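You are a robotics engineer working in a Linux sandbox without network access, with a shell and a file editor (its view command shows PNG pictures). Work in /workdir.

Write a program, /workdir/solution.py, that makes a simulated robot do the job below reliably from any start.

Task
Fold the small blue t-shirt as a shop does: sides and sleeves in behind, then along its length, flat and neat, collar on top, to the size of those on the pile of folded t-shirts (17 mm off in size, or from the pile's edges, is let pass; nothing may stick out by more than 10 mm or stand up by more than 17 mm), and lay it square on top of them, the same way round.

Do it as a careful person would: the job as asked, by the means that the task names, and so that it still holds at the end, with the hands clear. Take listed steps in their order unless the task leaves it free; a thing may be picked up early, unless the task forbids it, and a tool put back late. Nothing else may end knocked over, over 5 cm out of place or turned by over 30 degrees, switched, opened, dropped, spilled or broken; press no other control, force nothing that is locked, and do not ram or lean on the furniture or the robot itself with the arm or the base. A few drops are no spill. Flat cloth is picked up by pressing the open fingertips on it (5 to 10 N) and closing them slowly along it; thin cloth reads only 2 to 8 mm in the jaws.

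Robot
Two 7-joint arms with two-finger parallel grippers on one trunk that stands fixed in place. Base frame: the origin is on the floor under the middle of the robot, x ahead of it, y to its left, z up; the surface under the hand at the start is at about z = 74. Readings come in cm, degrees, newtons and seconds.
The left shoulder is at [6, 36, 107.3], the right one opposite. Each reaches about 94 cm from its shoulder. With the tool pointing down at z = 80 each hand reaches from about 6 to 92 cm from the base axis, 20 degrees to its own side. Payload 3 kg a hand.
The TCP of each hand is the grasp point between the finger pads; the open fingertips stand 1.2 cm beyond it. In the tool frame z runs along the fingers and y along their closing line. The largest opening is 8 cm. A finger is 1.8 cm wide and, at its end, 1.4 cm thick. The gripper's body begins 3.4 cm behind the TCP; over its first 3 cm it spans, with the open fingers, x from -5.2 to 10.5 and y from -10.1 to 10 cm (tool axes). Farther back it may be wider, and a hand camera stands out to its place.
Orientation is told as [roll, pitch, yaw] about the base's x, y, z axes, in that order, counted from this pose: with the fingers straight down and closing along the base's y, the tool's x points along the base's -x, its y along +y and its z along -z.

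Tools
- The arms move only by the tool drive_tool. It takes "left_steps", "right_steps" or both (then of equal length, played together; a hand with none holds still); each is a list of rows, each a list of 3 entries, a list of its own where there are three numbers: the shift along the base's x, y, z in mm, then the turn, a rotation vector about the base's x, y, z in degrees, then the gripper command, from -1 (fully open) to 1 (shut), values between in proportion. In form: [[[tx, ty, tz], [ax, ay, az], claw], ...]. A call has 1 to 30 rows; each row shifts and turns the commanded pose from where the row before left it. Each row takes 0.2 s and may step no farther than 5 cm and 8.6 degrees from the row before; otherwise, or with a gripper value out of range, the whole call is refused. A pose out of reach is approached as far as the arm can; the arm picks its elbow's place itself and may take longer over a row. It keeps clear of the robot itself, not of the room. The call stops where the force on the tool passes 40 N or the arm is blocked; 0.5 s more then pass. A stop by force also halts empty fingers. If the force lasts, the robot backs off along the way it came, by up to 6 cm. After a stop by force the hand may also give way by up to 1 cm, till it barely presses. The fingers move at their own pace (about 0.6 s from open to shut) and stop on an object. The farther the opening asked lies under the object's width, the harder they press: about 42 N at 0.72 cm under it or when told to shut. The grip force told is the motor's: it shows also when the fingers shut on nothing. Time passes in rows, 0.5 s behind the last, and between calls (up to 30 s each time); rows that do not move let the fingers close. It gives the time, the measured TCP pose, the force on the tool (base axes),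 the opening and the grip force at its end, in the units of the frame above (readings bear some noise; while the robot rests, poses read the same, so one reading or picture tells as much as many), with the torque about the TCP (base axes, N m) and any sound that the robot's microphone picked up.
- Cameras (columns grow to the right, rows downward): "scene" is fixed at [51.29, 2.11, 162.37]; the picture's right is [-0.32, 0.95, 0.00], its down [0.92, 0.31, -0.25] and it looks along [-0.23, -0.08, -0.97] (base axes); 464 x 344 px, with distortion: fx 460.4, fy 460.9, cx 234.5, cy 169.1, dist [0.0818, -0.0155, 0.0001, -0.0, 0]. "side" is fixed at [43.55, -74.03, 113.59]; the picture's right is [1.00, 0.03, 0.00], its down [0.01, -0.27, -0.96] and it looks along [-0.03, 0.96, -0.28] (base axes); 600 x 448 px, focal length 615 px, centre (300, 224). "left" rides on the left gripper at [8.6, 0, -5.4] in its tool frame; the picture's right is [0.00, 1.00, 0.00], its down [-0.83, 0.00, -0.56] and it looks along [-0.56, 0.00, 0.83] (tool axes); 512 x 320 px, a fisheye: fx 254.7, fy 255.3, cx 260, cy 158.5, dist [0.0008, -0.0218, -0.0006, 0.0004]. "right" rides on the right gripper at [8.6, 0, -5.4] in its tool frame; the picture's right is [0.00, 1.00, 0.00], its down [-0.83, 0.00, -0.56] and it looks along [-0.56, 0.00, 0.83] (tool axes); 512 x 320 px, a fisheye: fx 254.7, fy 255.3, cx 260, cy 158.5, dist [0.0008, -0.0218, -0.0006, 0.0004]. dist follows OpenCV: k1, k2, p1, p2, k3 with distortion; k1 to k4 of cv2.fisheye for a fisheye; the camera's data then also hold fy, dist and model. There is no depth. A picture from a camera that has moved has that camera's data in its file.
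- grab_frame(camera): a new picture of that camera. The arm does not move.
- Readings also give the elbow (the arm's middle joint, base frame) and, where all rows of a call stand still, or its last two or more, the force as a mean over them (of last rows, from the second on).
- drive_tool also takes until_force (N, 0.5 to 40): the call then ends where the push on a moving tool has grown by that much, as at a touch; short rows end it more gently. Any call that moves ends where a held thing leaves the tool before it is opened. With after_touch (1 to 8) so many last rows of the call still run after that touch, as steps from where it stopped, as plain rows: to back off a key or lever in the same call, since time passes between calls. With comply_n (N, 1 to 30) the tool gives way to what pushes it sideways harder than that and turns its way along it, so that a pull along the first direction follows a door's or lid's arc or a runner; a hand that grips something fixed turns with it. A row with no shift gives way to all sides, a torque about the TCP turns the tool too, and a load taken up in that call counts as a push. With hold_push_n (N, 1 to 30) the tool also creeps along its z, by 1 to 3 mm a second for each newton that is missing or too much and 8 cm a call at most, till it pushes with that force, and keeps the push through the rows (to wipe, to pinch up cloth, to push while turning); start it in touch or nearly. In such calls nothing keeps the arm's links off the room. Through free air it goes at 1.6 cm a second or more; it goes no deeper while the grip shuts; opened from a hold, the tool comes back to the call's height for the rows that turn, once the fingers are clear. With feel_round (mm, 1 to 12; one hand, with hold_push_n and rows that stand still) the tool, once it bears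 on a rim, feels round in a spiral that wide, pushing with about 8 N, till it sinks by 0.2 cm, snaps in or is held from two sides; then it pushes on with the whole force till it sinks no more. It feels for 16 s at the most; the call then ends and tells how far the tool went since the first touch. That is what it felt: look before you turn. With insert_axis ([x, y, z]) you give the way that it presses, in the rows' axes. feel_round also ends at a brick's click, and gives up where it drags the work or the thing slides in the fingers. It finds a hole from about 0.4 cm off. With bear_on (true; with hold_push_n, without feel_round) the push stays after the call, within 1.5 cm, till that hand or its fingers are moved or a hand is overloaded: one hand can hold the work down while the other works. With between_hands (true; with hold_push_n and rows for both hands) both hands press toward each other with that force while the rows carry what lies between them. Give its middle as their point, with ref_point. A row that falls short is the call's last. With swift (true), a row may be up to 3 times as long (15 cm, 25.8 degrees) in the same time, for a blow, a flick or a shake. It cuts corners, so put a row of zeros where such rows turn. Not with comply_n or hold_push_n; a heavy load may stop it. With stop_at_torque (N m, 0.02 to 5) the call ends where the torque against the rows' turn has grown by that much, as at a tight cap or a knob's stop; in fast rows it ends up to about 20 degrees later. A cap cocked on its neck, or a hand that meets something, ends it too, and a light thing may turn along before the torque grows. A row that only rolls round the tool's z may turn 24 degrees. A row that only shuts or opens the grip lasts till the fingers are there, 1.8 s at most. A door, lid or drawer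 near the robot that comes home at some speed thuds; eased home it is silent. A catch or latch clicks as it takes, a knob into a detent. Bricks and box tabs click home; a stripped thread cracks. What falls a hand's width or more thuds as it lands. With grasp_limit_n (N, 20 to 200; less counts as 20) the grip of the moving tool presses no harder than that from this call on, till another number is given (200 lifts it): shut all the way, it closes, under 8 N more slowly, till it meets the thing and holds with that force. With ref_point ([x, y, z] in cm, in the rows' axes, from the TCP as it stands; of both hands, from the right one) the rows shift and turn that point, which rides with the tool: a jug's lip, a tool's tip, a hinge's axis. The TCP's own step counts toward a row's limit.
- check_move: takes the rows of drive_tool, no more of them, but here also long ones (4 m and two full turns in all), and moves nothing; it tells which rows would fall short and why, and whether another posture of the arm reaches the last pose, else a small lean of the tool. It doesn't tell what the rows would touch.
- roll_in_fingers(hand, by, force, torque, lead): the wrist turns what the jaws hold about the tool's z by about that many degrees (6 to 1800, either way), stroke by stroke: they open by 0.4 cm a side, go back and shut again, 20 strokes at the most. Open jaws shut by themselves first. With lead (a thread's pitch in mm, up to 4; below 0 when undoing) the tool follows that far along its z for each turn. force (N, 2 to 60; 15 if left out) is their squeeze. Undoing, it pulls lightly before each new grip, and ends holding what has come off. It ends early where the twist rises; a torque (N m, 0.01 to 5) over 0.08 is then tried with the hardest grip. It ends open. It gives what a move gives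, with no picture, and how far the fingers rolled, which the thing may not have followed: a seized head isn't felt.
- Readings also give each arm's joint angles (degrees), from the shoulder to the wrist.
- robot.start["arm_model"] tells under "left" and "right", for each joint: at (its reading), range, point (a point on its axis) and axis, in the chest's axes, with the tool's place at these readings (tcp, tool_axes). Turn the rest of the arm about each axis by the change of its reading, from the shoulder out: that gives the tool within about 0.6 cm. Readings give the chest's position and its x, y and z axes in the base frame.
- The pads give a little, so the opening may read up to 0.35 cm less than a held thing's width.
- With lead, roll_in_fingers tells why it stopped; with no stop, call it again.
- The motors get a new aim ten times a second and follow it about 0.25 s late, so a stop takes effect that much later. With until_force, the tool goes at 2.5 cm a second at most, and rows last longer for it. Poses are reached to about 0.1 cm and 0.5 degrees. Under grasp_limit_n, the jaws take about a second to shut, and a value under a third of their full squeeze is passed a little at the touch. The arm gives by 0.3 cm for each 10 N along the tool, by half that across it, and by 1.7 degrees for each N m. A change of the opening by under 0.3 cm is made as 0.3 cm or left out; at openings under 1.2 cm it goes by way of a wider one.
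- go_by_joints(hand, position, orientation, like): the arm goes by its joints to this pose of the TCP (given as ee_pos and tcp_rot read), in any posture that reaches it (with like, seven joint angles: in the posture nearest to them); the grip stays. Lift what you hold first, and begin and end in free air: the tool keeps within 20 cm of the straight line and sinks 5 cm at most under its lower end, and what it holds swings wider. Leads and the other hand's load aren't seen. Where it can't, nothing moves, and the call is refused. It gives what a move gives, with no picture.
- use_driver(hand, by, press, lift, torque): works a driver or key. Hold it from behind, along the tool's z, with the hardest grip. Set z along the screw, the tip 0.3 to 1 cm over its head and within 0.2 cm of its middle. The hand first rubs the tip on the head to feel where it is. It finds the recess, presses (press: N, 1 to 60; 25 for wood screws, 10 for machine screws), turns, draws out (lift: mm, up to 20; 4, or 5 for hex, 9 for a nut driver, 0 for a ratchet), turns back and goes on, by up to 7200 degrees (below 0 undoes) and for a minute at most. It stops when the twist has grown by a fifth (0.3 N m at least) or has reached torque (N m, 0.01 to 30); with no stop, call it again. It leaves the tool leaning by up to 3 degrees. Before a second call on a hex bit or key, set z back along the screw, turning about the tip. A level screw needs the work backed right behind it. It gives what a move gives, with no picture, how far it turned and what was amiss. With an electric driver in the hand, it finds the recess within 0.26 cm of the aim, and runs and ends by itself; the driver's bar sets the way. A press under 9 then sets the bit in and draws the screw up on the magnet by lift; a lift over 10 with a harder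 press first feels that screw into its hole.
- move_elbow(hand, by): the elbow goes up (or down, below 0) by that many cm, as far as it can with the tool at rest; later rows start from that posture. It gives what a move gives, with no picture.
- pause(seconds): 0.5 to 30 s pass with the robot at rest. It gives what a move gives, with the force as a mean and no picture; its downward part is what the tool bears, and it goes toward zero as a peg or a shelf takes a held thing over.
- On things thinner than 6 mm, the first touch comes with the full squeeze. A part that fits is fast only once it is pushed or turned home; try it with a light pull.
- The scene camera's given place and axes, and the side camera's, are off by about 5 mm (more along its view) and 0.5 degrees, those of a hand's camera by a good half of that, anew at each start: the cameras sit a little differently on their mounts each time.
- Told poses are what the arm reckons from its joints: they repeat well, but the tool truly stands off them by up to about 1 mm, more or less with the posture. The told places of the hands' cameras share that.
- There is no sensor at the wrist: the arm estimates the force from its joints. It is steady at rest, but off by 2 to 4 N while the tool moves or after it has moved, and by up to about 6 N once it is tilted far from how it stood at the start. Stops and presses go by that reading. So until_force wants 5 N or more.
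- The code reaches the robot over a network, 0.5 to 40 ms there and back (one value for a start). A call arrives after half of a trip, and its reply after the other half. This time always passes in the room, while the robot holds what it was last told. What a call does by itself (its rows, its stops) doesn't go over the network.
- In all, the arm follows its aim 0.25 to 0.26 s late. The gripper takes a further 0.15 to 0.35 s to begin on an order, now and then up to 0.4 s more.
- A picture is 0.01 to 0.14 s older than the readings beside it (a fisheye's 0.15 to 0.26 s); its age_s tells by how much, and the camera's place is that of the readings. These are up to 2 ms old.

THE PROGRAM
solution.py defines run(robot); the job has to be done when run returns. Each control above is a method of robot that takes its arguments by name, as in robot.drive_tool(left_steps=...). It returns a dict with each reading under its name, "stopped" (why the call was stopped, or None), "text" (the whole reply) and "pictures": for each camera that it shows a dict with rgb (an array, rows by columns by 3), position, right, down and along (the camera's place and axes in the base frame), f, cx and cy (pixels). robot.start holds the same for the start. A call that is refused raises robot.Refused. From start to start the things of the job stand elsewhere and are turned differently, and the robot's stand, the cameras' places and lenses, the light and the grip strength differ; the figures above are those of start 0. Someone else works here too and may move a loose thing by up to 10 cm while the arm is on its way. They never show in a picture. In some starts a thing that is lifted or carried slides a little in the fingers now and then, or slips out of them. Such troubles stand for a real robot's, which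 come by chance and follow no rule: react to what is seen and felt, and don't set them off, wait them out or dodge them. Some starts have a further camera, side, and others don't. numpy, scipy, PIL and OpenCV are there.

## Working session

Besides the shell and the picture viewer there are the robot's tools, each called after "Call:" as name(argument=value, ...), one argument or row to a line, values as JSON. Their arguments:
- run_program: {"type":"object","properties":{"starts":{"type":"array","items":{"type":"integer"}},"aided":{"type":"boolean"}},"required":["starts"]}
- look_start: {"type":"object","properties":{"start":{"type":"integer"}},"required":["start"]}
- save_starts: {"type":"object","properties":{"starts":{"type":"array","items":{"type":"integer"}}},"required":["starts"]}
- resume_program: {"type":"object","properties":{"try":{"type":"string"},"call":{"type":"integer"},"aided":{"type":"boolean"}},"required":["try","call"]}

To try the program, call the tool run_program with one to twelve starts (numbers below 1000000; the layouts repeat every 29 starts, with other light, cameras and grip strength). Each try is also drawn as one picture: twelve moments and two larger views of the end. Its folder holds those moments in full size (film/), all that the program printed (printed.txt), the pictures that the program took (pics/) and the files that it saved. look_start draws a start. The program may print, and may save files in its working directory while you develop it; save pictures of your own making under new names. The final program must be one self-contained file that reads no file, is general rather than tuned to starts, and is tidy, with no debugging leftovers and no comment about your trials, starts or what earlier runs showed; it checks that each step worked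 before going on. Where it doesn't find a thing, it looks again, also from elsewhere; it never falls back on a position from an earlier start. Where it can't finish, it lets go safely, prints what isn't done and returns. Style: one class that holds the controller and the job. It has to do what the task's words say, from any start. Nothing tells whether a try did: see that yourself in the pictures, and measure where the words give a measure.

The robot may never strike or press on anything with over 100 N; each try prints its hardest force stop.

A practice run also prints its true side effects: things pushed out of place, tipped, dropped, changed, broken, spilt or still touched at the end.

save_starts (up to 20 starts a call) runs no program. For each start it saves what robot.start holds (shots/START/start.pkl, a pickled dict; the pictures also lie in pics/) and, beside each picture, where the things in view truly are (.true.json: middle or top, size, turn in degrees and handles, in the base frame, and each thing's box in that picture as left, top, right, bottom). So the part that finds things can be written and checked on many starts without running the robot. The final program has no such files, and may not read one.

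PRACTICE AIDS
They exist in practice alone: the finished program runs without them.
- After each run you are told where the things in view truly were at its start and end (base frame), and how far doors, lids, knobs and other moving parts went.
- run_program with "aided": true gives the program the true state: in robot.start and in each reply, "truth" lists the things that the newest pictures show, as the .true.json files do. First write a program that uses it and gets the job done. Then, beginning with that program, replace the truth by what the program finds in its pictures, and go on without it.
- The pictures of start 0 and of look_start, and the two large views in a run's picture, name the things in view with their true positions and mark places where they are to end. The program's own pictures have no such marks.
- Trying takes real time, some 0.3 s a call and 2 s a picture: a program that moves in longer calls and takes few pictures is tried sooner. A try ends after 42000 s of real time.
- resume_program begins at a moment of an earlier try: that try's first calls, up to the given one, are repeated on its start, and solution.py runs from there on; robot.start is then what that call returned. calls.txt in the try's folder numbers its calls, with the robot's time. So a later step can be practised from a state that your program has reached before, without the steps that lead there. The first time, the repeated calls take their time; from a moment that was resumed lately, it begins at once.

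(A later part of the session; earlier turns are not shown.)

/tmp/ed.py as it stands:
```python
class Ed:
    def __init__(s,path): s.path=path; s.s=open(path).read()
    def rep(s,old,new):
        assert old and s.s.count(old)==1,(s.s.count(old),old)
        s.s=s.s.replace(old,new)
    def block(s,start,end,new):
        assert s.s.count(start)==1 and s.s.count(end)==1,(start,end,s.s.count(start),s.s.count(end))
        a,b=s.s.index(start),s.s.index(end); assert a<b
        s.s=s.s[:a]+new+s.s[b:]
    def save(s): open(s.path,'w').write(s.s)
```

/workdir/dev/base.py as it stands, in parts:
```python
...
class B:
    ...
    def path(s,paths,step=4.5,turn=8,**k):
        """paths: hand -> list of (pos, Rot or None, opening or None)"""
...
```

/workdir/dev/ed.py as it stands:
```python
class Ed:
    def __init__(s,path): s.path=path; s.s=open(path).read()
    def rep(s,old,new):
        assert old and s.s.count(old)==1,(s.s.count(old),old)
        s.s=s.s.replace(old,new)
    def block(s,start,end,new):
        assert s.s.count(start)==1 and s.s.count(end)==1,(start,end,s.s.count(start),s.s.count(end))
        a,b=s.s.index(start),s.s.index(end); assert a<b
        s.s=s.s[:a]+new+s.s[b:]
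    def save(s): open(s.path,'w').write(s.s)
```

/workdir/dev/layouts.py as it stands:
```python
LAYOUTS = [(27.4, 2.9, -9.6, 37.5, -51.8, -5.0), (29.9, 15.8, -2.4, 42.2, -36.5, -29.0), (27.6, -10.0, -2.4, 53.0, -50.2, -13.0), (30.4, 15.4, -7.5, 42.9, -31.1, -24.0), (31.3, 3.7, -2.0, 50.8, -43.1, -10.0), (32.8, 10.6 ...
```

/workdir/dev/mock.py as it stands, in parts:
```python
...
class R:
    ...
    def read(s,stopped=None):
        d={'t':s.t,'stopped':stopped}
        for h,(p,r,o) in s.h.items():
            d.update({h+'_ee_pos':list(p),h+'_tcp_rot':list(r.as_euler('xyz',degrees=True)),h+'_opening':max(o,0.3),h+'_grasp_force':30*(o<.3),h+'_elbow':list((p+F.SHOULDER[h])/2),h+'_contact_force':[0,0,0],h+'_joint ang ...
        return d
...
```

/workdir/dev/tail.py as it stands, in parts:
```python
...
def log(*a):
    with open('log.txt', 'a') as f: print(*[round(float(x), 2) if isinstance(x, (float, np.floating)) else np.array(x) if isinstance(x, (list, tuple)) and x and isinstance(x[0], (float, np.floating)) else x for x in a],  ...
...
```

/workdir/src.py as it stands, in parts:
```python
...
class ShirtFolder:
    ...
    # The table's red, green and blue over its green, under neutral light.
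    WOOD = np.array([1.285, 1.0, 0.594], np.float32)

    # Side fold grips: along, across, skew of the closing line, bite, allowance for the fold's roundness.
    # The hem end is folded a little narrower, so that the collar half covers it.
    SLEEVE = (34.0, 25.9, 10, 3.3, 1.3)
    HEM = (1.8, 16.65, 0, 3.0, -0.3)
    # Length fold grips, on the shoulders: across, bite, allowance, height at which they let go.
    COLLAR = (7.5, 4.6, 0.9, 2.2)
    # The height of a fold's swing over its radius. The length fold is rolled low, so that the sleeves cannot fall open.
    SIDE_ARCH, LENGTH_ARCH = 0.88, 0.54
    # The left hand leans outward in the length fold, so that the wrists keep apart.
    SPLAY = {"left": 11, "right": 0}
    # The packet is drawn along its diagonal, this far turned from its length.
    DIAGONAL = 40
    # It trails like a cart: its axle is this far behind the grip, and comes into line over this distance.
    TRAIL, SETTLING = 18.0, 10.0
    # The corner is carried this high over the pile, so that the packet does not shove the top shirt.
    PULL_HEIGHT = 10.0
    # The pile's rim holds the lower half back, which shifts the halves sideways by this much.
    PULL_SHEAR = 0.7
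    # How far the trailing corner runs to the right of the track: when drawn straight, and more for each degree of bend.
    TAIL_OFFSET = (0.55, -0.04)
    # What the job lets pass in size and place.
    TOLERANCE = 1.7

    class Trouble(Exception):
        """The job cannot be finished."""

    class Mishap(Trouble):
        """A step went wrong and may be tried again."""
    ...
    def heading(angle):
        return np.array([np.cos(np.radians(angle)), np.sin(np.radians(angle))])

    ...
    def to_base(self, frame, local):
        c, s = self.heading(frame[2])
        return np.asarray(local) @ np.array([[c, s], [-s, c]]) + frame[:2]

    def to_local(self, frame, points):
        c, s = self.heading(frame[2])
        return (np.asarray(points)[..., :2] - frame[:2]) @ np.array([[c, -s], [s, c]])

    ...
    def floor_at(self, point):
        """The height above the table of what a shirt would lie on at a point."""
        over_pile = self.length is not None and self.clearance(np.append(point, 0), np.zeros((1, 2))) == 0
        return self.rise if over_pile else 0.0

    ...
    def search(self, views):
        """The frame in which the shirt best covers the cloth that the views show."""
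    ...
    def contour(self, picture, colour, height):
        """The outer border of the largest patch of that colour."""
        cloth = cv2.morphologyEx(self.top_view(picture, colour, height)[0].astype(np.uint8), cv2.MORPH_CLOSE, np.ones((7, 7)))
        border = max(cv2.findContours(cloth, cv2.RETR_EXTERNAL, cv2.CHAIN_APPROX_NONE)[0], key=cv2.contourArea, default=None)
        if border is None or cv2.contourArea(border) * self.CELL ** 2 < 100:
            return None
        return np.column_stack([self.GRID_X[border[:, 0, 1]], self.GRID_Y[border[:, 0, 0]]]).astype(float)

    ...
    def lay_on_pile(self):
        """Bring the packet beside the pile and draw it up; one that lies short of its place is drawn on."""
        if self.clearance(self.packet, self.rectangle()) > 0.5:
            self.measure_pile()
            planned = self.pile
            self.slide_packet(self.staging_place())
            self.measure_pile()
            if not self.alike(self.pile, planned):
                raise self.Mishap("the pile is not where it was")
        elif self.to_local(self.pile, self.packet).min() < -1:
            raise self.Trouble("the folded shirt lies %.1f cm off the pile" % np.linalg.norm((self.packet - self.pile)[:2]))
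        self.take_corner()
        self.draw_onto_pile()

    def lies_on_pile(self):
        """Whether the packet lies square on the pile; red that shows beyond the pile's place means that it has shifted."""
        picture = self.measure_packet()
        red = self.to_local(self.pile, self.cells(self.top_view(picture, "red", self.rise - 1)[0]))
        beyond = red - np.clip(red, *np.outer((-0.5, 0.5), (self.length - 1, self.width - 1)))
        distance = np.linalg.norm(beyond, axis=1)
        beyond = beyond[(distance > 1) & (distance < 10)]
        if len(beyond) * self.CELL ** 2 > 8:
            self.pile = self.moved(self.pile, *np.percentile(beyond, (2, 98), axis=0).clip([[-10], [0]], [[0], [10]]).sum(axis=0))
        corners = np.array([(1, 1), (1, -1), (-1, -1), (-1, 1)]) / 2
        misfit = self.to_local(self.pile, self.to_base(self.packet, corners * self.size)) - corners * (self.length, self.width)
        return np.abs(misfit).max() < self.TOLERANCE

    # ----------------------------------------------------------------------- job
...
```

```bash
cd /workdir; python - <<'EOF'
import sys; sys.path.insert(0,'dev')
from ed import Ed
e=Ed('src.py')
e.rep("TAIL_OFFSET = (0.55, -0.04)","TAIL_OFFSET = (0.25, -0.04)")
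e.rep("COLLAR = (7.5, 4.6, 0.9, 2.2)","COLLAR = (7.5, 4.6, 1.1, 2.2)")
e.rep("SIDE_ARCH, LENGTH_ARCH = 0.88, 0.54","SIDE_ARCH, LENGTH_ARCH = 0.88, 0.52")
e.rep('''        """Bring the packet beside the pile and draw it up; one that lies short of its place is drawn on."""
        if''','''        """Bring the packet beside the pile and draw it up; one that lies well short of its place is drawn on."""
        offset = self.to_local(self.pile, self.packet)
        if''')
e.rep('''        elif self.to_local(self.pile, self.packet).min() < -1:
            raise self.Trouble("the folded shirt lies %.1f cm off the pile" % np.linalg.norm((self.packet - self.pile)[:2]))
''','''        elif offset.min() < -1 or offset @ self.heading(self.DIAGONAL) < 2:
            raise self.Trouble("it lies %.1f cm and %.0f degrees off" % (np.linalg.norm(offset), self.packet[2] - self.pile[2]))
''')
e.rep('''        corners = np.array([(1, 1), (1, -1), (-1, -1), (-1, 1)]) / 2
        misfit = self.to_local(self.pile, self.to_base(self.packet, corners * self.size)) - corners * (self.length, self.width)
        return np.abs(misfit).max() < self.TOLERANCE
''','''        outline = self.to_local(self.pile, self.contour(picture, "blue", self.floor_at(self.packet[:2]) + 1))
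        misfit = np.array([-outline.min(axis=0), outline.max(axis=0)]) - (self.length / 2, self.width / 2)
        return np.abs(misfit).max() < self.TOLERANCE and abs(self.packet[2] - self.pile[2]) < 6
''')
e.save()
EOF
python dev/mock.py 20 22 28 | cut -c1-200; cp src.py solution.py; cp src.py dev/src_v8.py
```

```text
    better 2 [24.2  1.1  0.3] 3.3 -> [28.7  1.1  0.3] 0.0
    stage [ 64.7 -24.3   8. ] bend 15
The shirt lies on the pile, folded to 22.7 by 18.9 cm; the pile measures 22.9 by 19.0 cm.
20 t=132 cpu 4 far 62.2pinch 64.6pinch near 24.0letgo2 22.9letgo1 gap 5.7 letgo2 ARMS
    stage [ 64.  -12.8  31.1] bend 15
The shirt lies on the pile, folded to 22.6 by 18.9 cm; the pile measures 22.9 by 18.9 cm.
22 t=122 cpu 4 far 66.7pinch 68.1pinch near 24.3letgo2 29.1drag gap 5.8 pinch ARMS
    better 2 [23.9 -3.7  6.7] 5.0 -> [28.4 -3.7  6.7] 0.0
    stage [ 69.  -15.2  13.8] bend 15
The shirt lies on the pile, folded to 22.7 by 18.9 cm; the pile measures 22.8 by 19.0 cm.
28 t=131 cpu 5 far 60.5pinch 64.9pinch near 26.7letgo2 24.0letgo2 gap 5.8 pinch ARMS
```

Call:
run_program(
  starts=[310,312,313,316,318,319,321,326,337,338,344,346],
)

```text
start 310: the program ran to its end; ended at 166 s after 94 calls; force stops 0; side effects: none; picture: runs/036_start310/film.png
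truly, at the start (base frame, cm): small blue t-shirt middle [47.4, 1.3, 74.2], its own corners (two of the hem, then the upper outer ends) [[24.3, -15.5, 74.2], [24.2, 17.8, 74.2], [58.8, 26.6, 74.3], [59.0, -23.9, 74.3]], the middle of its top edge [67.7, 1.4, 74.2], 100% lying open; folded red t-shirt middle [39.1, -43.6, 77.1], turned -97.0 degrees; folded yellow t-shirt middle [38.9, -43.9, 75.0], turned -100.0 degrees
truly, at the end (base frame, cm): small blue t-shirt middle [37.2, -42.9, 79.3], its own corners (two of the hem, then the upper outer ends) [[46.0, -40.3, 79.1], [45.7, -45.2, 79.1], [41.4, -38.4, 79.4], [39.8, -48.5, 79.8]], the middle of its top edge [48.3, -44.1, 78.3], 28% lying open; folded red t-shirt middle [39.1, -43.6, 77.1], turned -97.0 degrees; folded yellow t-shirt middle [38.9, -43.9, 75.0], turned -100.0 degrees
The shirt lies on the pile, folded to 21.8 by 19.1 cm; the pile measures 22.7 by 18.8 cm.

start 312: the program ran to its end; ended at 150 s after 92 calls; force stops 0; side effects: none; picture: runs/036_start312/film.png
truly, at the start (base frame, cm): small blue t-shirt middle [56.1, 3.1, 74.2], its own corners (two of the hem, then the upper outer ends) [[31.9, -12.0, 74.2], [34.1, 21.2, 74.2], [69.2, 27.5, 74.3], [65.9, -22.9, 74.3]], the middle of its top edge [76.3, 1.7, 74.2], 100% lying open; folded red t-shirt middle [48.0, -40.6, 77.1], turned -74.0 degrees; folded yellow t-shirt middle [47.9, -39.8, 75.0], turned -77.0 degrees
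truly, at the end (base frame, cm): small blue t-shirt middle [47.6, -40.6, 79.3], its own corners (two of the hem, then the upper outer ends) [[55.5, -36.1, 79.1], [56.7, -40.8, 79.1], [49.8, -34.4, 79.3], [51.9, -44.6, 79.6]], the middle of its top edge [58.7, -37.4, 78.3], 27% lying open; folded red t-shirt middle [48.0, -40.6, 77.1], turned -74.0 degrees; folded yellow t-shirt middle [47.9, -39.8, 75.0], turned -77.0 degrees
The shirt lies on the pile, folded to 21.9 by 18.6 cm; the pile measures 22.8 by 18.9 cm.

start 313: the program ran to its end; ended at 157 s after 95 calls; force stops 0; side effects: none; picture: runs/036_start313/film.png
truly, at the start (base frame, cm): small blue t-shirt middle [46.4, -6.3, 74.2], its own corners (two of the hem, then the upper outer ends) [[23.9, -23.8, 74.2], [22.6, 9.5, 74.2], [56.9, 19.4, 74.3], [58.8, -31.1, 74.3]], the middle of its top edge [66.7, -5.5, 74.2], 100% lying open; folded red t-shirt middle [52.7, -48.4, 77.1], turned -75.0 degrees; folded yellow t-shirt middle [52.6, -47.5, 75.0], turned -78.0 degrees
truly, at the end (base frame, cm): small blue t-shirt middle [52.2, -48.1, 79.4], its own corners (two of the hem, then the upper outer ends) [[60.7, -44.7, 79.1], [60.4, -47.9, 79.0], [54.8, -42.3, 79.3], [56.5, -52.2, 79.6]], the middle of its top edge [62.6, -45.0, 78.4], 27% lying open; folded red t-shirt middle [52.7, -48.4, 77.1], turned -75.0 degrees; folded yellow t-shirt middle [52.6, -47.5, 75.0], turned -78.0 degrees
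The shirt lies on the pile, folded to 21.7 by 18.5 cm; the pile measures 22.8 by 18.9 cm.

start 316: the program ran to its end; ended at 153 s after 93 calls; force stops 0; side effects: none; picture: runs/036_start316/film.png
truly, at the start (base frame, cm): small blue t-shirt middle [58.5, 1.0, 74.2], its own corners (two of the hem, then the upper outer ends) [[35.1, -15.3, 74.2], [35.6, 18.0, 74.2], [70.3, 26.1, 74.3], [69.6, -24.4, 74.3]], the middle of its top edge [78.8, 0.7, 74.2], 100% lying open; folded red t-shirt middle [57.0, -43.8, 77.1], turned -92.0 degrees; folded yellow t-shirt middle [56.8, -43.7, 75.0], turned -95.0 degrees
truly, at the end (base frame, cm): small blue t-shirt middle [56.6, -43.1, 79.3], its own corners (two of the hem, then the upper outer ends) [[65.4, -41.7, 79.2], [65.1, -45.9, 79.0], [60.6, -37.5, 79.3], [59.7, -47.9, 79.5]], the middle of its top edge [67.9, -43.0, 78.3], 27% lying open; folded red t-shirt middle [57.0, -43.8, 77.1], turned -92.0 degrees; folded yellow t-shirt middle [56.8, -43.7, 75.0], turned -95.0 degrees
The shirt lies on the pile, folded to 22.1 by 18.1 cm; the pile measures 22.5 by 18.6 cm.

start 318: the program ran to its end; ended at 159 s after 96 calls; force stops 1, the hardest at 40 N; side effects: none; picture: runs/036_start318/film.png
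truly, at the start (base frame, cm): small blue t-shirt middle [46.8, -0.9, 74.2], its own corners (two of the hem, then the upper outer ends) [[25.8, -20.2, 74.2], [21.9, 12.9, 74.2], [55.2, 25.4, 74.2], [61.2, -24.7, 74.3]], the middle of its top edge [66.9, 1.4, 74.2], 100% lying open; folded red t-shirt middle [45.5, -37.0, 77.1], turned -91.0 degrees; folded yellow t-shirt middle [45.3, -36.8, 75.0], turned -94.0 degrees
truly, at the end (base frame, cm): small blue t-shirt middle [44.8, -36.8, 79.3], its own corners (two of the hem, then the upper outer ends) [[53.6, -35.1, 79.7], [53.3, -38.8, 79.2], [49.4, -32.0, 79.4], [47.5, -42.2, 79.6]], the middle of its top edge [55.6, -37.7, 78.3], 27% lying open; folded red t-shirt middle [45.5, -37.0, 77.1], turned -91.0 degrees; folded yellow t-shirt middle [45.3, -36.8, 75.0], turned -94.0 degrees
The shirt lies on the pile, folded to 21.6 by 18.6 cm; the pile measures 22.9 by 18.9 cm.

start 319: the program ran to its end; ended at 164 s after 93 calls; force stops 0; side effects: none; picture: runs/036_start319/film.png
truly, at the start (base frame, cm): small blue t-shirt middle [50.2, -0.9, 74.2], its own corners (two of the hem, then the upper outer ends) [[24.6, -13.5, 74.2], [30.2, 19.4, 74.2], [65.7, 22.0, 74.3], [57.2, -27.7, 74.3]], the middle of its top edge [70.2, -4.3, 74.2], 100% lying open; folded red t-shirt middle [37.5, -51.8, 77.1], turned -95.0 degrees; folded yellow t-shirt middle [37.4, -52.0, 75.0], turned -98.0 degrees
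truly, at the end (base frame, cm): small blue t-shirt middle [36.6, -50.9, 79.2], its own corners (two of the hem, then the upper outer ends) [[45.0, -48.4, 79.1], [44.8, -54.9, 79.0], [40.3, -46.5, 79.3], [40.1, -56.0, 79.6]], the middle of its top edge [48.5, -51.2, 78.3], 29% lying open; folded red t-shirt middle [37.5, -51.8, 77.1], turned -95.0 degrees; folded yellow t-shirt middle [37.4, -52.0, 75.0], turned -98.0 degrees
The shirt lies on the pile, folded to 23.2 by 19.7 cm; the pile measures 23.3 by 19.4 cm.

start 321: the program ran to its end; ended at 158 s after 94 calls; force stops 0; side effects: none; picture: runs/036_start321/film.png
truly, at the start (base frame, cm): small blue t-shirt middle [50.8, -10.9, 74.2], its own corners (two of the hem, then the upper outer ends) [[27.0, -26.6, 74.2], [28.3, 6.6, 74.2], [63.3, 13.8, 74.3], [61.3, -36.6, 74.3]], the middle of its top edge [71.1, -11.8, 74.2], 100% lying open; folded red t-shirt middle [53.0, -50.2, 77.1], turned -103.0 degrees; folded yellow t-shirt middle [52.8, -50.1, 75.0], turned -105.0 degrees
truly, at the end (base frame, cm): small blue t-shirt middle [52.7, -50.0, 79.4], its own corners (two of the hem, then the upper outer ends) [[61.3, -51.0, 79.3], [59.5, -54.7, 79.4], [58.5, -46.2, 79.4], [54.7, -55.0, 80.3]], the middle of its top edge [63.8, -52.6, 78.3], 28% lying open; folded red t-shirt middle [53.0, -50.2, 77.1], turned -103.0 degrees; folded yellow t-shirt middle [52.8, -50.1, 75.0], turned -105.0 degrees
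The shirt lies on the pile, folded to 22.3 by 18.7 cm; the pile measures 22.7 by 18.8 cm.

start 326: the program ran to its end; ended at 172 s after 97 calls; force stops 0; side effects: none; picture: runs/036_start326/film.png
truly, at the start (base frame, cm): small blue t-shirt middle [60.2, 17.3, 74.2], its own corners (two of the hem, then the upper outer ends) [[40.9, -3.7, 74.2], [34.2, 28.9, 74.2], [66.3, 44.3, 74.3], [76.6, -5.1, 74.3]], the middle of its top edge [80.1, 21.4, 74.2], 100% lying open
truly, at the end (base frame, cm): small blue t-shirt middle [58.6, -34.6, 79.2], its own corners (two of the hem, then the upper outer ends) [[67.1, -36.0, 79.0], [63.7, -40.3, 78.9], [64.9, -32.7, 79.2], [59.3, -41.0, 79.7]], the middle of its top edge [68.9, -40.6, 78.3], 30% lying open; folded red t-shirt middle [59.4, -35.5, 77.1], turned -121.0 degrees; folded yellow t-shirt middle [59.2, -34.6, 75.0], turned -124.0 degrees
The shirt lies on the pile, folded to 22.8 by 19.2 cm; the pile measures 22.8 by 19.0 cm.

start 337: the program ran to its end; ended at 162 s after 94 calls; force stops 0; side effects: none; picture: runs/036_start337/film.png
truly, at the start (base frame, cm): small blue t-shirt middle [57.1, 8.5, 74.2], its own corners (two of the hem, then the upper outer ends) [[34.1, -8.3, 74.2], [33.8, 25.0, 74.2], [68.4, 33.8, 74.3], [68.8, -16.6, 74.3]], the middle of its top edge [77.4, 8.6, 74.2], 100% lying open; folded red t-shirt middle [59.5, -39.7, 77.1], turned -104.0 degrees; folded yellow t-shirt middle [59.3, -39.5, 75.0], turned -107.0 degrees
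truly, at the end (base frame, cm): small blue t-shirt middle [58.8, -39.4, 79.2], its own corners (two of the hem, then the upper outer ends) [[66.8, -39.4, 79.0], [65.4, -44.6, 79.0], [64.4, -35.5, 79.2], [61.6, -44.8, 79.6]], the middle of its top edge [70.1, -42.5, 78.3], 29% lying open; folded red t-shirt middle [59.5, -39.7, 77.1], turned -104.0 degrees; folded yellow t-shirt middle [59.3, -39.5, 75.0], turned -107.0 degrees
The shirt lies on the pile, folded to 23.1 by 19.2 cm; the pile measures 23.2 by 19.3 cm.

start 338: the program ran to its end; ended at 156 s after 93 calls; force stops 0; side effects: none; picture: runs/036_start338/film.png
truly, at the start (base frame, cm): small blue t-shirt middle [60.4, 5.4, 74.2], its own corners (two of the hem, then the upper outer ends) [[37.0, -10.9, 74.2], [37.6, 22.4, 74.2], [72.3, 30.4, 74.3], [71.4, -20.1, 74.3]], the middle of its top edge [80.7, 5.0, 74.2], 100% lying open; folded red t-shirt middle [61.9, -37.5, 77.1], turned -84.0 degrees; folded yellow t-shirt middle [62.0, -36.9, 75.0], turned -87.0 degrees
truly, at the end (base frame, cm): small blue t-shirt middle [60.8, -37.9, 79.3], its own corners (two of the hem, then the upper outer ends) [[69.7, -35.6, 79.1], [69.2, -39.4, 78.9], [64.4, -32.8, 79.4], [64.6, -42.8, 79.6]], the middle of its top edge [71.5, -35.5, 78.4], 27% lying open; folded red t-shirt middle [61.9, -37.5, 77.1], turned -84.0 degrees; folded yellow t-shirt middle [62.0, -36.9, 75.0], turned -87.0 degrees
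The shirt lies on the pile, folded to 21.7 by 18.5 cm; the pile measures 22.7 by 18.8 cm.

start 344: the program ran to its end; ended at 164 s after 94 calls; force stops 0; side effects: none; picture: runs/036_start344/film.png
truly, at the start (base frame, cm): small blue t-shirt middle [53.3, -0.4, 74.2], its own corners (two of the hem, then the upper outer ends) [[25.7, -7.6, 74.2], [37.7, 23.4, 74.2], [73.1, 19.0, 74.3], [54.9, -28.1, 74.3]], the middle of its top edge [72.2, -7.7, 74.2], 100% lying open; folded red t-shirt middle [51.5, -50.7, 77.1], turned -84.0 degrees; folded yellow t-shirt middle [51.6, -50.0, 75.0], turned -87.0 degrees; box of laundry bluing middle [88.5, -56.0, 80.0], turned -85.0 degrees
truly, at the end (base frame, cm): small blue t-shirt middle [50.4, -50.2, 79.3], its own corners (two of the hem, then the upper outer ends) [[58.6, -47.2, 79.2], [58.2, -51.0, 79.0], [54.3, -45.0, 79.3], [54.8, -54.8, 79.5]], the middle of its top edge [61.9, -48.5, 78.3], 27% lying open; folded red t-shirt middle [51.5, -50.7, 77.1], turned -84.0 degrees; folded yellow t-shirt middle [51.6, -50.0, 75.0], turned -87.0 degrees
The shirt lies on the pile, folded to 22.7 by 18.6 cm; the pile measures 22.9 by 19.0 cm.

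start 346: the program ran to its end; ended at 167 s after 100 calls; force stops 0; side effects: none; picture: runs/036_start346/film.png
truly, at the start (base frame, cm): small blue t-shirt middle [59.1, 15.5, 74.2], its own corners (two of the hem, then the upper outer ends) [[36.9, -2.4, 74.2], [35.1, 30.9, 74.2], [69.2, 41.3, 74.3], [71.9, -9.1, 74.3]], the middle of its top edge [79.4, 16.6, 74.2], 100% lying open; folded red t-shirt middle [61.4, -34.7, 77.1], turned -88.0 degrees; folded yellow t-shirt middle [61.3, -34.2, 75.0], turned -90.0 degrees
truly, at the end (base frame, cm): small blue t-shirt middle [61.1, -34.2, 79.3], its own corners (two of the hem, then the upper outer ends) [[69.4, -31.6, 79.1], [69.4, -37.1, 79.0], [65.5, -28.2, 79.4], [65.0, -39.0, 79.5]], the middle of its top edge [72.4, -33.3, 78.3], 28% lying open; folded red t-shirt middle [61.4, -34.7, 77.1], turned -88.0 degrees; folded yellow t-shirt middle [61.3, -34.2, 75.0], turned -90.0 degrees
The shirt lies on the pile, folded to 22.5 by 18.4 cm; the pile measures 22.9 by 19.0 cm.
```

```bash
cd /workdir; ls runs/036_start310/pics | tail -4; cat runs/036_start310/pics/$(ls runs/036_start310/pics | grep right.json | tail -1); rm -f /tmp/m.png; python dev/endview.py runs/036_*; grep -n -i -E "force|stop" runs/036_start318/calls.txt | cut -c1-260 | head
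```

```text
110_right.json
110_right.png
116_right.json
116_right.png
{"position": [29.14, -42.85, 111.05], "right": [0.1053, 0.9944, -0.0018], "down": [0.9201, -0.0967, 0.3795], "along": [0.3771, -0.0416, -0.9252], "f": 254.7, "cx": 260.0, "cy": 158.5, "fy": 255.3, "dist": [0.0008, -0.0218, -0.0006, 0.0004], "model": "fisheye", "age_s": 0.22}
```

View /tmp/m.png

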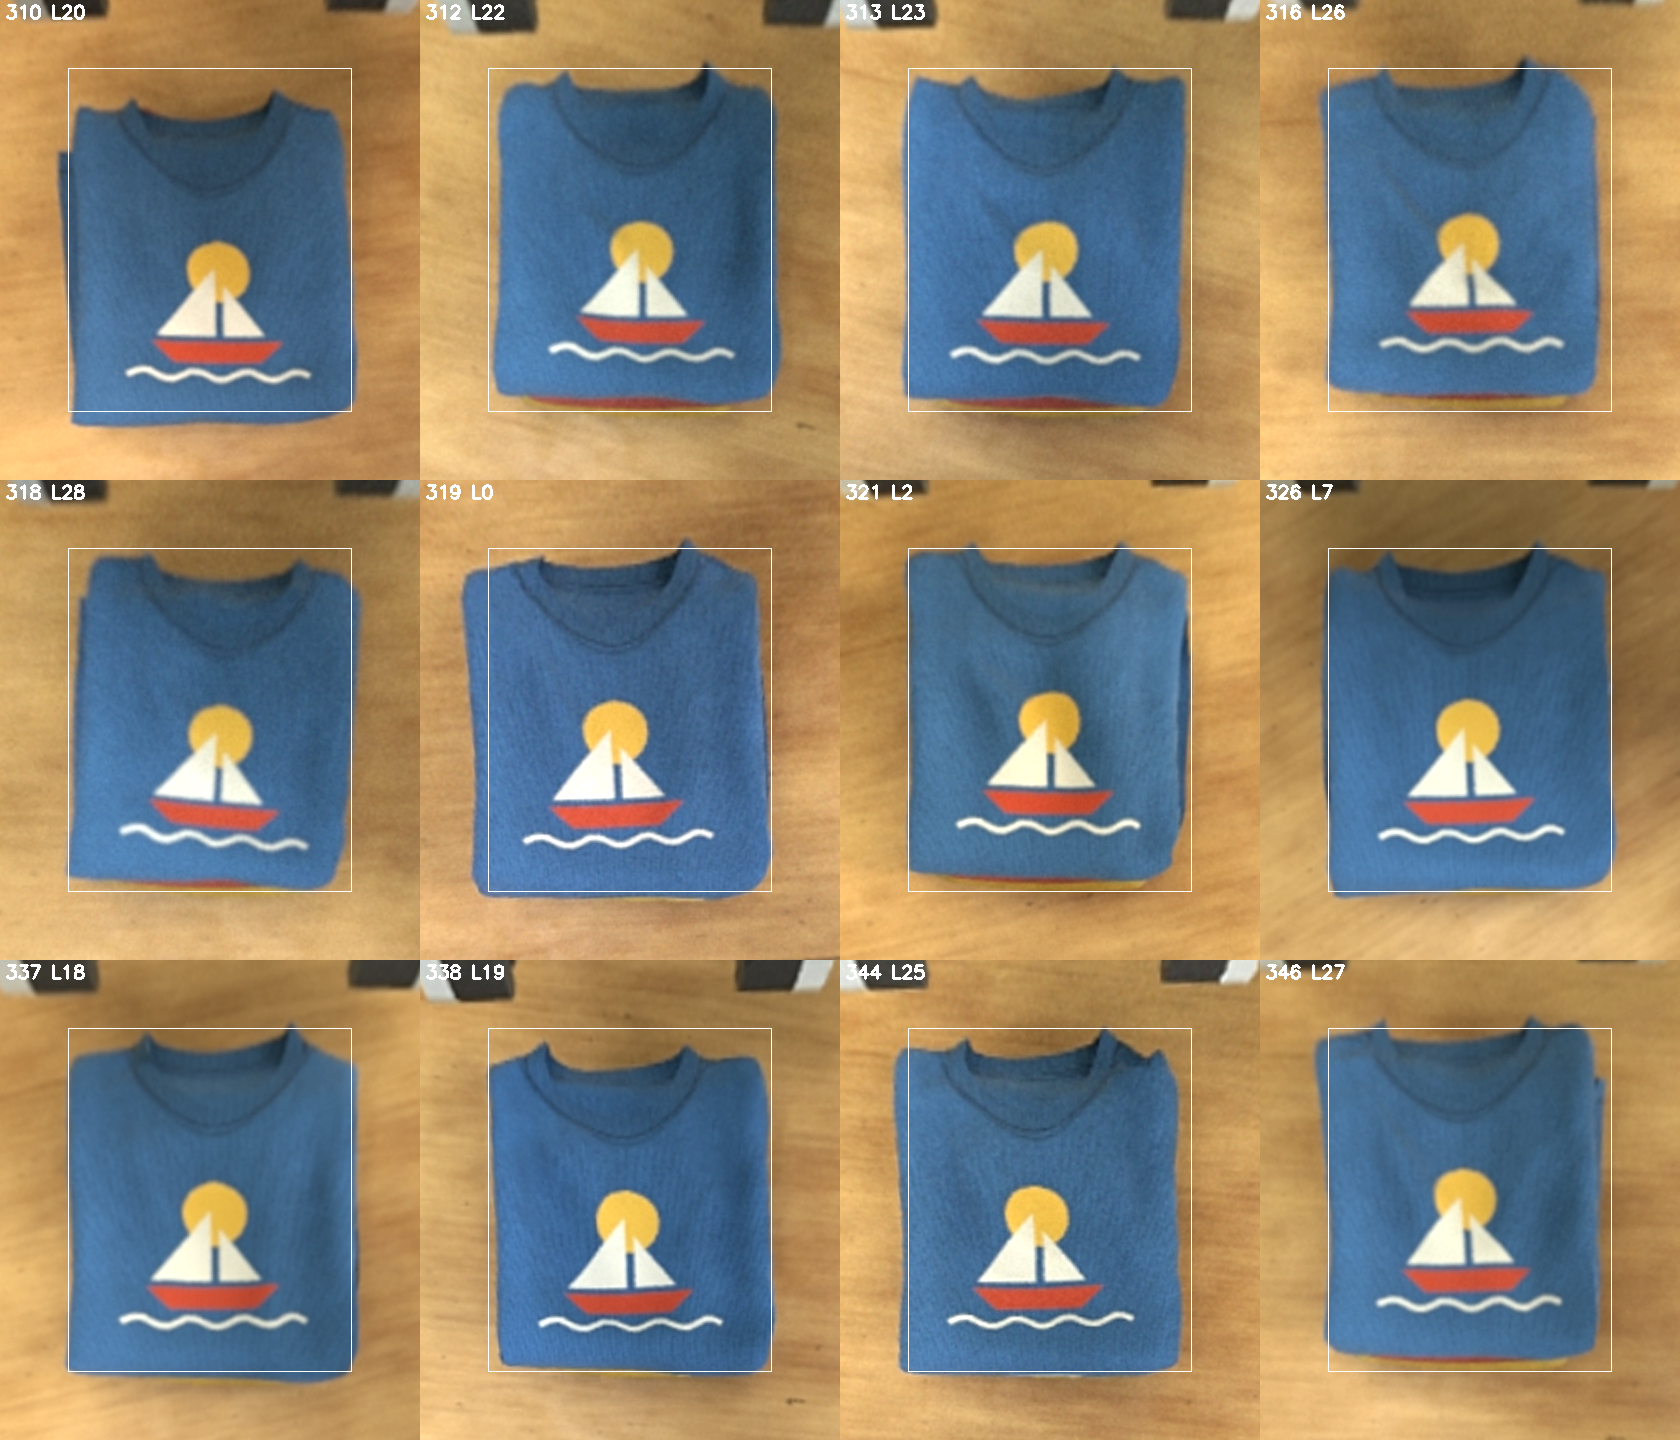

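```bash
cd /workdir; cat runs/036_start318/printed.txt; head -30 runs/036_start318/calls.txt | cut -c1-150; wc -l runs/036_start318/calls.txt; ls runs/036_start318 runs/036_start318/film
```

```text
The shirt lies on the pile, folded to 21.6 by 18.6 cm; the pile measures 22.9 by 18.9 cm.
1 0.2 s grab_frame
2 0.2 s grab_frame
3 0.3 s grab_frame
4 0.3 s grab_frame
5 0.5 s grab_frame
6 0.5 s grab_frame
7 0.6 s grab_frame
8 0.6 s grab_frame
9 2.9 s drive_tool
10 2.9 s grab_frame
11 2.9 s grab_frame
12 5.7 s drive_tool
13 5.7 s grab_frame
14 7.0 s drive_tool
15 7.0 s grab_frame
16 9.6 s drive_tool
17 14.5 s drive_tool
18 16.4 s drive_tool
19 18.3 s drive_tool
20 20.0 s drive_tool
21 22.1 s drive_tool
22 26.2 s drive_tool
23 28.1 s drive_tool
24 29.0 s drive_tool
25 30.9 s drive_tool
26 30.9 s grab_frame
27 34.0 s drive_tool
28 34.0 s grab_frame
29 34.0 s grab_frame
30 37.9 s drive_tool
96 runs/036_start318/calls.txt
runs/036_start318:
calls.txt
film
film.png
pics
printed.txt
solution.py

runs/036_start318/film:
00_0s.png
01_1s.png
02_14s.png
03_34s.png
04_47s.png
05_60s.png
06_75s.png
07_92s.png
08_106s.png
09_133s.png
10_149s.png
11_159s.png
```

View /workdir/runs/036_start318/film.png

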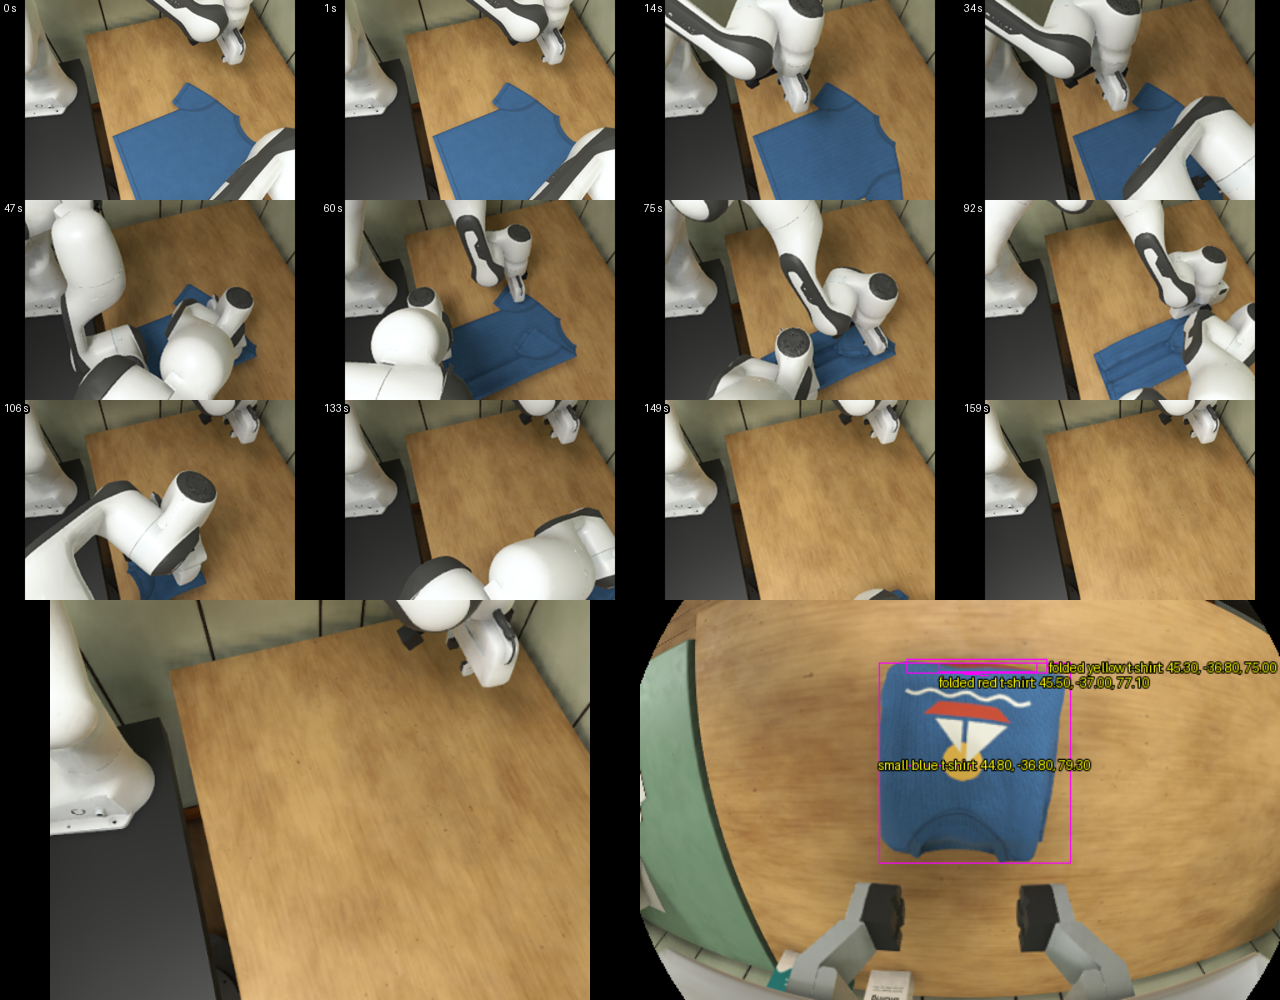

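```bash
cd /workdir; python - <<'EOF'
import glob,re
for d in sorted(glob.glob('runs/035_*')):
    L=[l for l in open(d+'/log.txt') if l.startswith('  t=') or l.startswith('feel')]
    idx=[i for i,l in enumerate(L) if l.startswith('feel')]
    for i in idx:
        out=[]
        j=i-2
        while True:
            m=re.search(r't=([\d.]+) (.*?)\|. \[(.*?)\].*F\[(.*?)\]',L[j]); z=float(m[3].split(',')[2]); F=float(m[4].split(',')[2])
            out.append(f"{m[2].strip()[:12]} z{z:.2f} F{F:.1f}")
            if i-j>8 or (m[2].strip() and 'until' in L[j]) or z>(80.9 if 'right' in L[i] else 76.9): break
            j-=1
        print(d[9:],L[i].split()[1][0],' | '.join(out[::-1]))
EOF
grep -m2 -E "t=1[2-6]" runs/035_start291/log.txt | cut -c1-250
```

```text
start291 r  z81.15 F1.3 | stopped in r z79.17 F2.1 |  z78.90 F8.1 |  z78.88 F8.7
start291 l  z77.27 F-1.0 | stopped in r z75.53 F0.7 |  z75.44 F8.4 |  z75.45 F6.7
start293 r  z81.20 F0.3 | stopped in r z79.13 F3.6 |  z78.94 F8.4 |  z78.93 F8.6
start293 l  z77.25 F-1.4 | stopped in r z75.51 F3.2 |  z75.46 F9.1
start294 r  z81.24 F-0.9 | stopped in r z79.33 F0.7 |  z78.87 F7.7 |  z78.85 F8.6
start294 l  z77.22 F1.3 | stopped in r z75.55 F2.5 |  z75.45 F10.0 |  z75.45 F8.9
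start295 r  z81.24 F1.0 | stopped in r z79.32 F2.9 |  z78.97 F7.4 |  z78.90 F9.2
start295 l  z77.22 F-0.1 | stopped in r z75.50 F2.9 |  z75.43 F8.5
start296 r  z81.25 F0.0 | stopped in r z79.29 F2.6 |  z78.97 F8.3 |  z78.97 F8.6
start296 l  z77.22 F0.9 | stopped in r z75.51 F2.5 |  z75.45 F9.1
start298 r  z81.20 F1.5 | stopped in r z79.32 F2.3 |  z78.94 F7.5 |  z78.86 F8.9
start298 l  z77.25 F-2.9 | stopped in r z75.52 F-1.1 |  z75.44 F8.4
start299 r  z81.19 F-1.2 | stopped in r z79.13 F2.2 |  z78.92 F7.5 |  z78.88 F8.8
start299 l  z77.22 F1.5 | stopped in r z75.56 F2.8 |  z75.49 F8.6
start300 r  z81.19 F2.0 | stopped in r z79.13 F3.1 |  z78.88 F7.7 |  z78.85 F8.5
start300 l  z77.18 F-1.7 | stopped in r z75.53 F1.0 |  z75.47 F9.1
start301 r  z81.19 F0.9 | stopped in r z79.23 F1.0 |  z78.79 F8.6 |  z78.76 F9.2
start301 l  z77.29 F1.2 | stopped in r z75.52 F3.9 |  z75.47 F8.4
start304 r  z81.15 F0.7 | stopped in r z79.19 F3.0 |  z78.90 F7.1 |  z78.85 F8.8
start304 l  z77.22 F2.0 | stopped in r z75.55 F3.7 |  z75.48 F7.7
start305 r  z81.22 F1.7 | stopped in r z79.20 F1.6 |  z78.86 F7.6 |  z78.77 F10.1 |  z78.80 F9.3
start305 l  z77.27 F1.3 | stopped in r z75.56 F3.0 |  z75.47 F9.5 |  z75.47 F9.1
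start307 r  z81.22 F0.2 | stopped in r z79.17 F1.5 |  z78.89 F6.6 |  z78.85 F8.4
start307 l  z77.24 F1.7 | stopped in r z75.55 F1.9 |  z75.47 F9.1
  t=12.2 stopped in row 22 (right hand): the force on the tool changed by as much as was asked; the commanded pose now lies on the row's line, as far along as the tool got |r [41.77, -36.48, 79.17] err[0. 0. 0.] F[2.6, 0.1, 2.1] o3.98 g0
  t=14.2  |r [41.82, -36.53, 78.9] err[ 0.05 -0.05 -0.27] F[0.4, -1.5, 8.1] o4.00 g0
```

```bash
cd /workdir; cat > dev/ends.txt <<'EOF'
291 40.7 -36.3 50.4 -42.1 49.3 -38.8 46.9 -42.3
293 41.6 -30.6 51.6 -34.8 50.6 -32.3 47.8 -37.3
294 50.3 -43.0 61.7 -45.6 58.7 -42.2 57.8 -47.7
295 50.0 -31.4 60.2 -26.6 57.4 -25.7 58.6 -31.5
296 53.6 -33.7 64.0 -29.2 60.0 -28.0 62.4 -31.7
299 42.9 -41.2 53.9 -42.0 51.9 -40.1 50.8 -43.7
300 38.7 -41.4 49.9 -41.1 47.7 -40.1 47.3 -44.0
301 49.0 -40.2 59.7 -44.3 57.1 -41.8 55.1 -46.6
304 45.6 -40.2 56.1 -42.5 55.4 -39.9 54.1 -43.3
305 43.8 -49.5 53.4 -44.3 51.1 -43.6 52.2 -46.6
307 45.5 -49.8 55.8 -53.8 54.8 -51.3 52.5 -54.7
310 37.2 -42.9 48.3 -44.1 46.0 -40.3 45.7 -45.2
312 47.6 -40.6 58.7 -37.4 55.5 -36.1 56.7 -40.8
313 52.2 -48.1 62.6 -45.0 60.7 -44.7 60.4 -47.9
316 56.6 -43.1 67.9 -43.0 65.4 -41.7 65.1 -45.9
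318 44.8 -36.8 55.6 -37.7 53.6 -35.1 53.3 -38.8
319 36.6 -50.9 48.5 -51.2 45.0 -48.4 44.8 -54.9
321 52.7 -50.0 63.8 -52.6 61.3 -51.0 59.5 -54.7
326 58.6 -34.6 68.9 -40.6 67.1 -36.0 63.7 -40.3
337 58.8 -39.4 70.1 -42.5 66.8 -39.4 65.4 -44.6
338 60.8 -37.9 71.5 -35.5 69.7 -35.6 69.2 -39.4
344 50.4 -50.2 61.9 -48.5 58.6 -47.2 58.2 -51.0
346 61.1 -34.2 72.4 -33.3 69.4 -31.6 69.4 -37.1
EOF
cat > dev/ends.py <<'EOF'
import numpy as np
exec(open('/workdir/dev/layouts.py').read())
np.set_printoptions(precision=1,suppress=True,linewidth=220,floatmode='fixed',sign='+')
def R(a): a=np.radians(a); return np.array([[np.cos(a),-np.sin(a)],[np.sin(a),np.cos(a)]])
out=[]
for r in np.loadtxt('/workdir/dev/ends.txt'):
    P=np.array(LAYOUTS[int(r[0])%29][3:]); q=(r[1:].reshape(4,2)-P[:2])@R(P[2])
    g=P[:2]+R(P[2])@(-8,-7); out.append((np.linalg.norm(g-(6,-36)),int(r[0]),P,q))
for d,n,P,q in sorted(out,key=lambda o:o[0]): print(n,'d %.0f'%d,P,'com',q[0],'neck',q[1],'hem',q[2],q[3],'hemmid %+.1f'%q[2:,1].mean())
Q=np.array([o[3] for o in out]); print(Q.mean(0).ravel(),Q.std(0).ravel())
EOF
python dev/ends.py
```

```text
291 d 26 [+42.2 -36.5 -29.0] com [-1.4 -0.6] neck [+9.9 -0.9] hem [+7.3 +1.4] [+6.9 -2.8] hemmid -0.7
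293 d 27 [+42.9 -31.1 -24.0] com [-1.4 -0.1] neck [+9.5 +0.2] hem [+7.5 +2.0] [+7.0 -3.7] hemmid -0.8
310 d 28 [+39.1 -43.6  -7.0] com [-2.0 +0.5] neck [+9.2 +0.6] hem [+6.4 +4.1] [+6.7 -0.8] hemmid +1.7
300 d 29 [+40.0 -41.6  -1.0] com [-1.3 +0.2] neck [+9.9 +0.7] hem [+7.7 +1.6] [+7.3 -2.3] hemmid -0.3
299 d 32 [+44.1 -41.2  -5.0] com [-1.2 -0.1] neck [+9.8 +0.1] hem [+7.7 +1.8] [+6.9 -1.9] hemmid -0.1
319 d 32 [+37.5 -51.8  -5.0] com [-1.0 +0.8] neck [+10.9  +1.6] hem [+7.2 +4.0] [+7.5 -2.5] hemmid +0.8
318 d 32 [+45.5 -37.0  -1.0] com [-0.7 +0.2] neck [+10.1  -0.5] hem [+8.1 +2.0] [+7.8 -1.7] hemmid +0.2
304 d 33 [+46.3 -40.3 -11.0] com [-0.7 -0.0] neck [+10.0  -0.3] hem [+8.9 +2.1] [+8.2 -1.5] hemmid +0.3
307 d 35 [+45.8 -50.6 -23.0] com [-0.6 +0.6] neck [+10.5  +1.0] hem [+8.6 +2.9] [+7.8 -1.2] hemmid +0.9
301 d 35 [+49.8 -40.1 -21.0] com [-0.7 -0.4] neck [+10.7  -0.4] hem [+7.4 +1.0] [+7.3 -4.2] hemmid -1.6
294 d 38 [+50.8 -43.1 -10.0] com [-0.5 +0.0] neck [+11.2  -0.6] hem [+7.6 +2.3] [+7.7 -3.3] hemmid -0.5
312 d 39 [+48.0 -40.6 +16.0] com [-0.4 +0.1] neck [+11.2  +0.1] hem [+8.4 +2.3] [+8.3 -2.6] hemmid -0.2
295 d 40 [+51.0 -31.2 +18.0] com [-1.0 +0.1] neck [+10.2  +1.5] hem [+7.8 +3.3] [+7.1 -2.6] hemmid +0.3
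305 d 42 [+44.4 -49.2 +28.0] com [-0.7 +0.0] neck [+10.2  +0.1] hem [+8.5 +1.8] [+8.1 -1.4] hemmid +0.2
321 d 42 [+53.0 -50.2 -13.0] com [-0.3 +0.1] neck [+11.1  +0.1] hem [+8.3 +1.1] [+7.3 -2.9] hemmid -0.9
326 d 43 [+59.4 -35.4 -31.0] com [-1.1 +0.3] neck [+10.8  +0.4] hem [+6.9 +3.5] [+6.2 -2.0] hemmid +0.7
344 d 44 [+51.5 -50.7  +6.0] com [-1.0 +0.6] neck [+10.6  +1.1] hem [+7.4 +2.7] [+6.6 -1.0] hemmid +0.9
296 d 45 [+53.9 -33.4 +28.0] com [-0.4 -0.1] neck [+10.9  -1.0] hem [+7.9 +1.9] [+8.3 -2.5] hemmid -0.3
337 d 45 [+59.5 -39.7 -14.0] com [-0.8 +0.1] neck [+11.0  -0.2] hem [+7.0 +2.1] [+6.9 -3.3] hemmid -0.6
316 d 45 [+57.0 -43.8  -2.0] com [-0.4 +0.7] neck [+10.9  +1.2] hem [+8.3 +2.4] [+8.2 -1.8] hemmid +0.3
313 d 46 [+52.7 -48.4 +15.0] com [-0.4 +0.4] neck [+10.4  +0.7] hem [+8.7 +1.5] [+7.6 -1.5] hemmid -0.0
346 d 48 [+61.4 -34.7  +2.0] com [-0.3 +0.5] neck [+11.0  +1.0] hem [+8.1 +2.8] [+7.9 -2.7] hemmid +0.1
338 d 50 [+62.0 -37.5  +6.0] com [-1.2 -0.3] neck [+9.7 +1.0] hem [+7.9 +1.1] [+7.0 -2.6] hemmid -0.8
[ -0.8  +0.2 +10.4  +0.3  +7.8  +2.2  +7.4  -2.3] [+0.4 +0.3 +0.6 +0.7 +0.6 +0.8 +0.6 +0.9]
```

```bash
cd /workdir; ls runs/036_start321/pics | grep png | tail -16 | tr '\n' ' '; rm -f /tmp/m.png; python - <<'EOF'
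import glob,cv2,numpy as np
fs=sorted(glob.glob('runs/036_start321/pics/*_right.png'))
sel=[fs[i] for i in (-11,-10,-7,-5,-4,-3,-2,-1)]+[sorted(glob.glob('runs/036_start321/pics/*_left.png'))[-1]]
ims=[]
for f in sel:
    im=cv2.imread(f); cv2.putText(im,f[-13:],(3,14),0,.5,(0,255,255),1); ims.append(im)
cv2.imwrite('/tmp/m.png',np.vstack([np.hstack(ims[i:i+3]) for i in (0,3,6)]))
EOF
```

```text
049_left.png 050_right.png 061_left.png 062_right.png 068_left.png 069_right.png 082_right.png 084_right.png 091_right.png 096_right.png 098_right.png 100_right.png 105_right.png 107_right.png 110_right.png 115_right.png 
```

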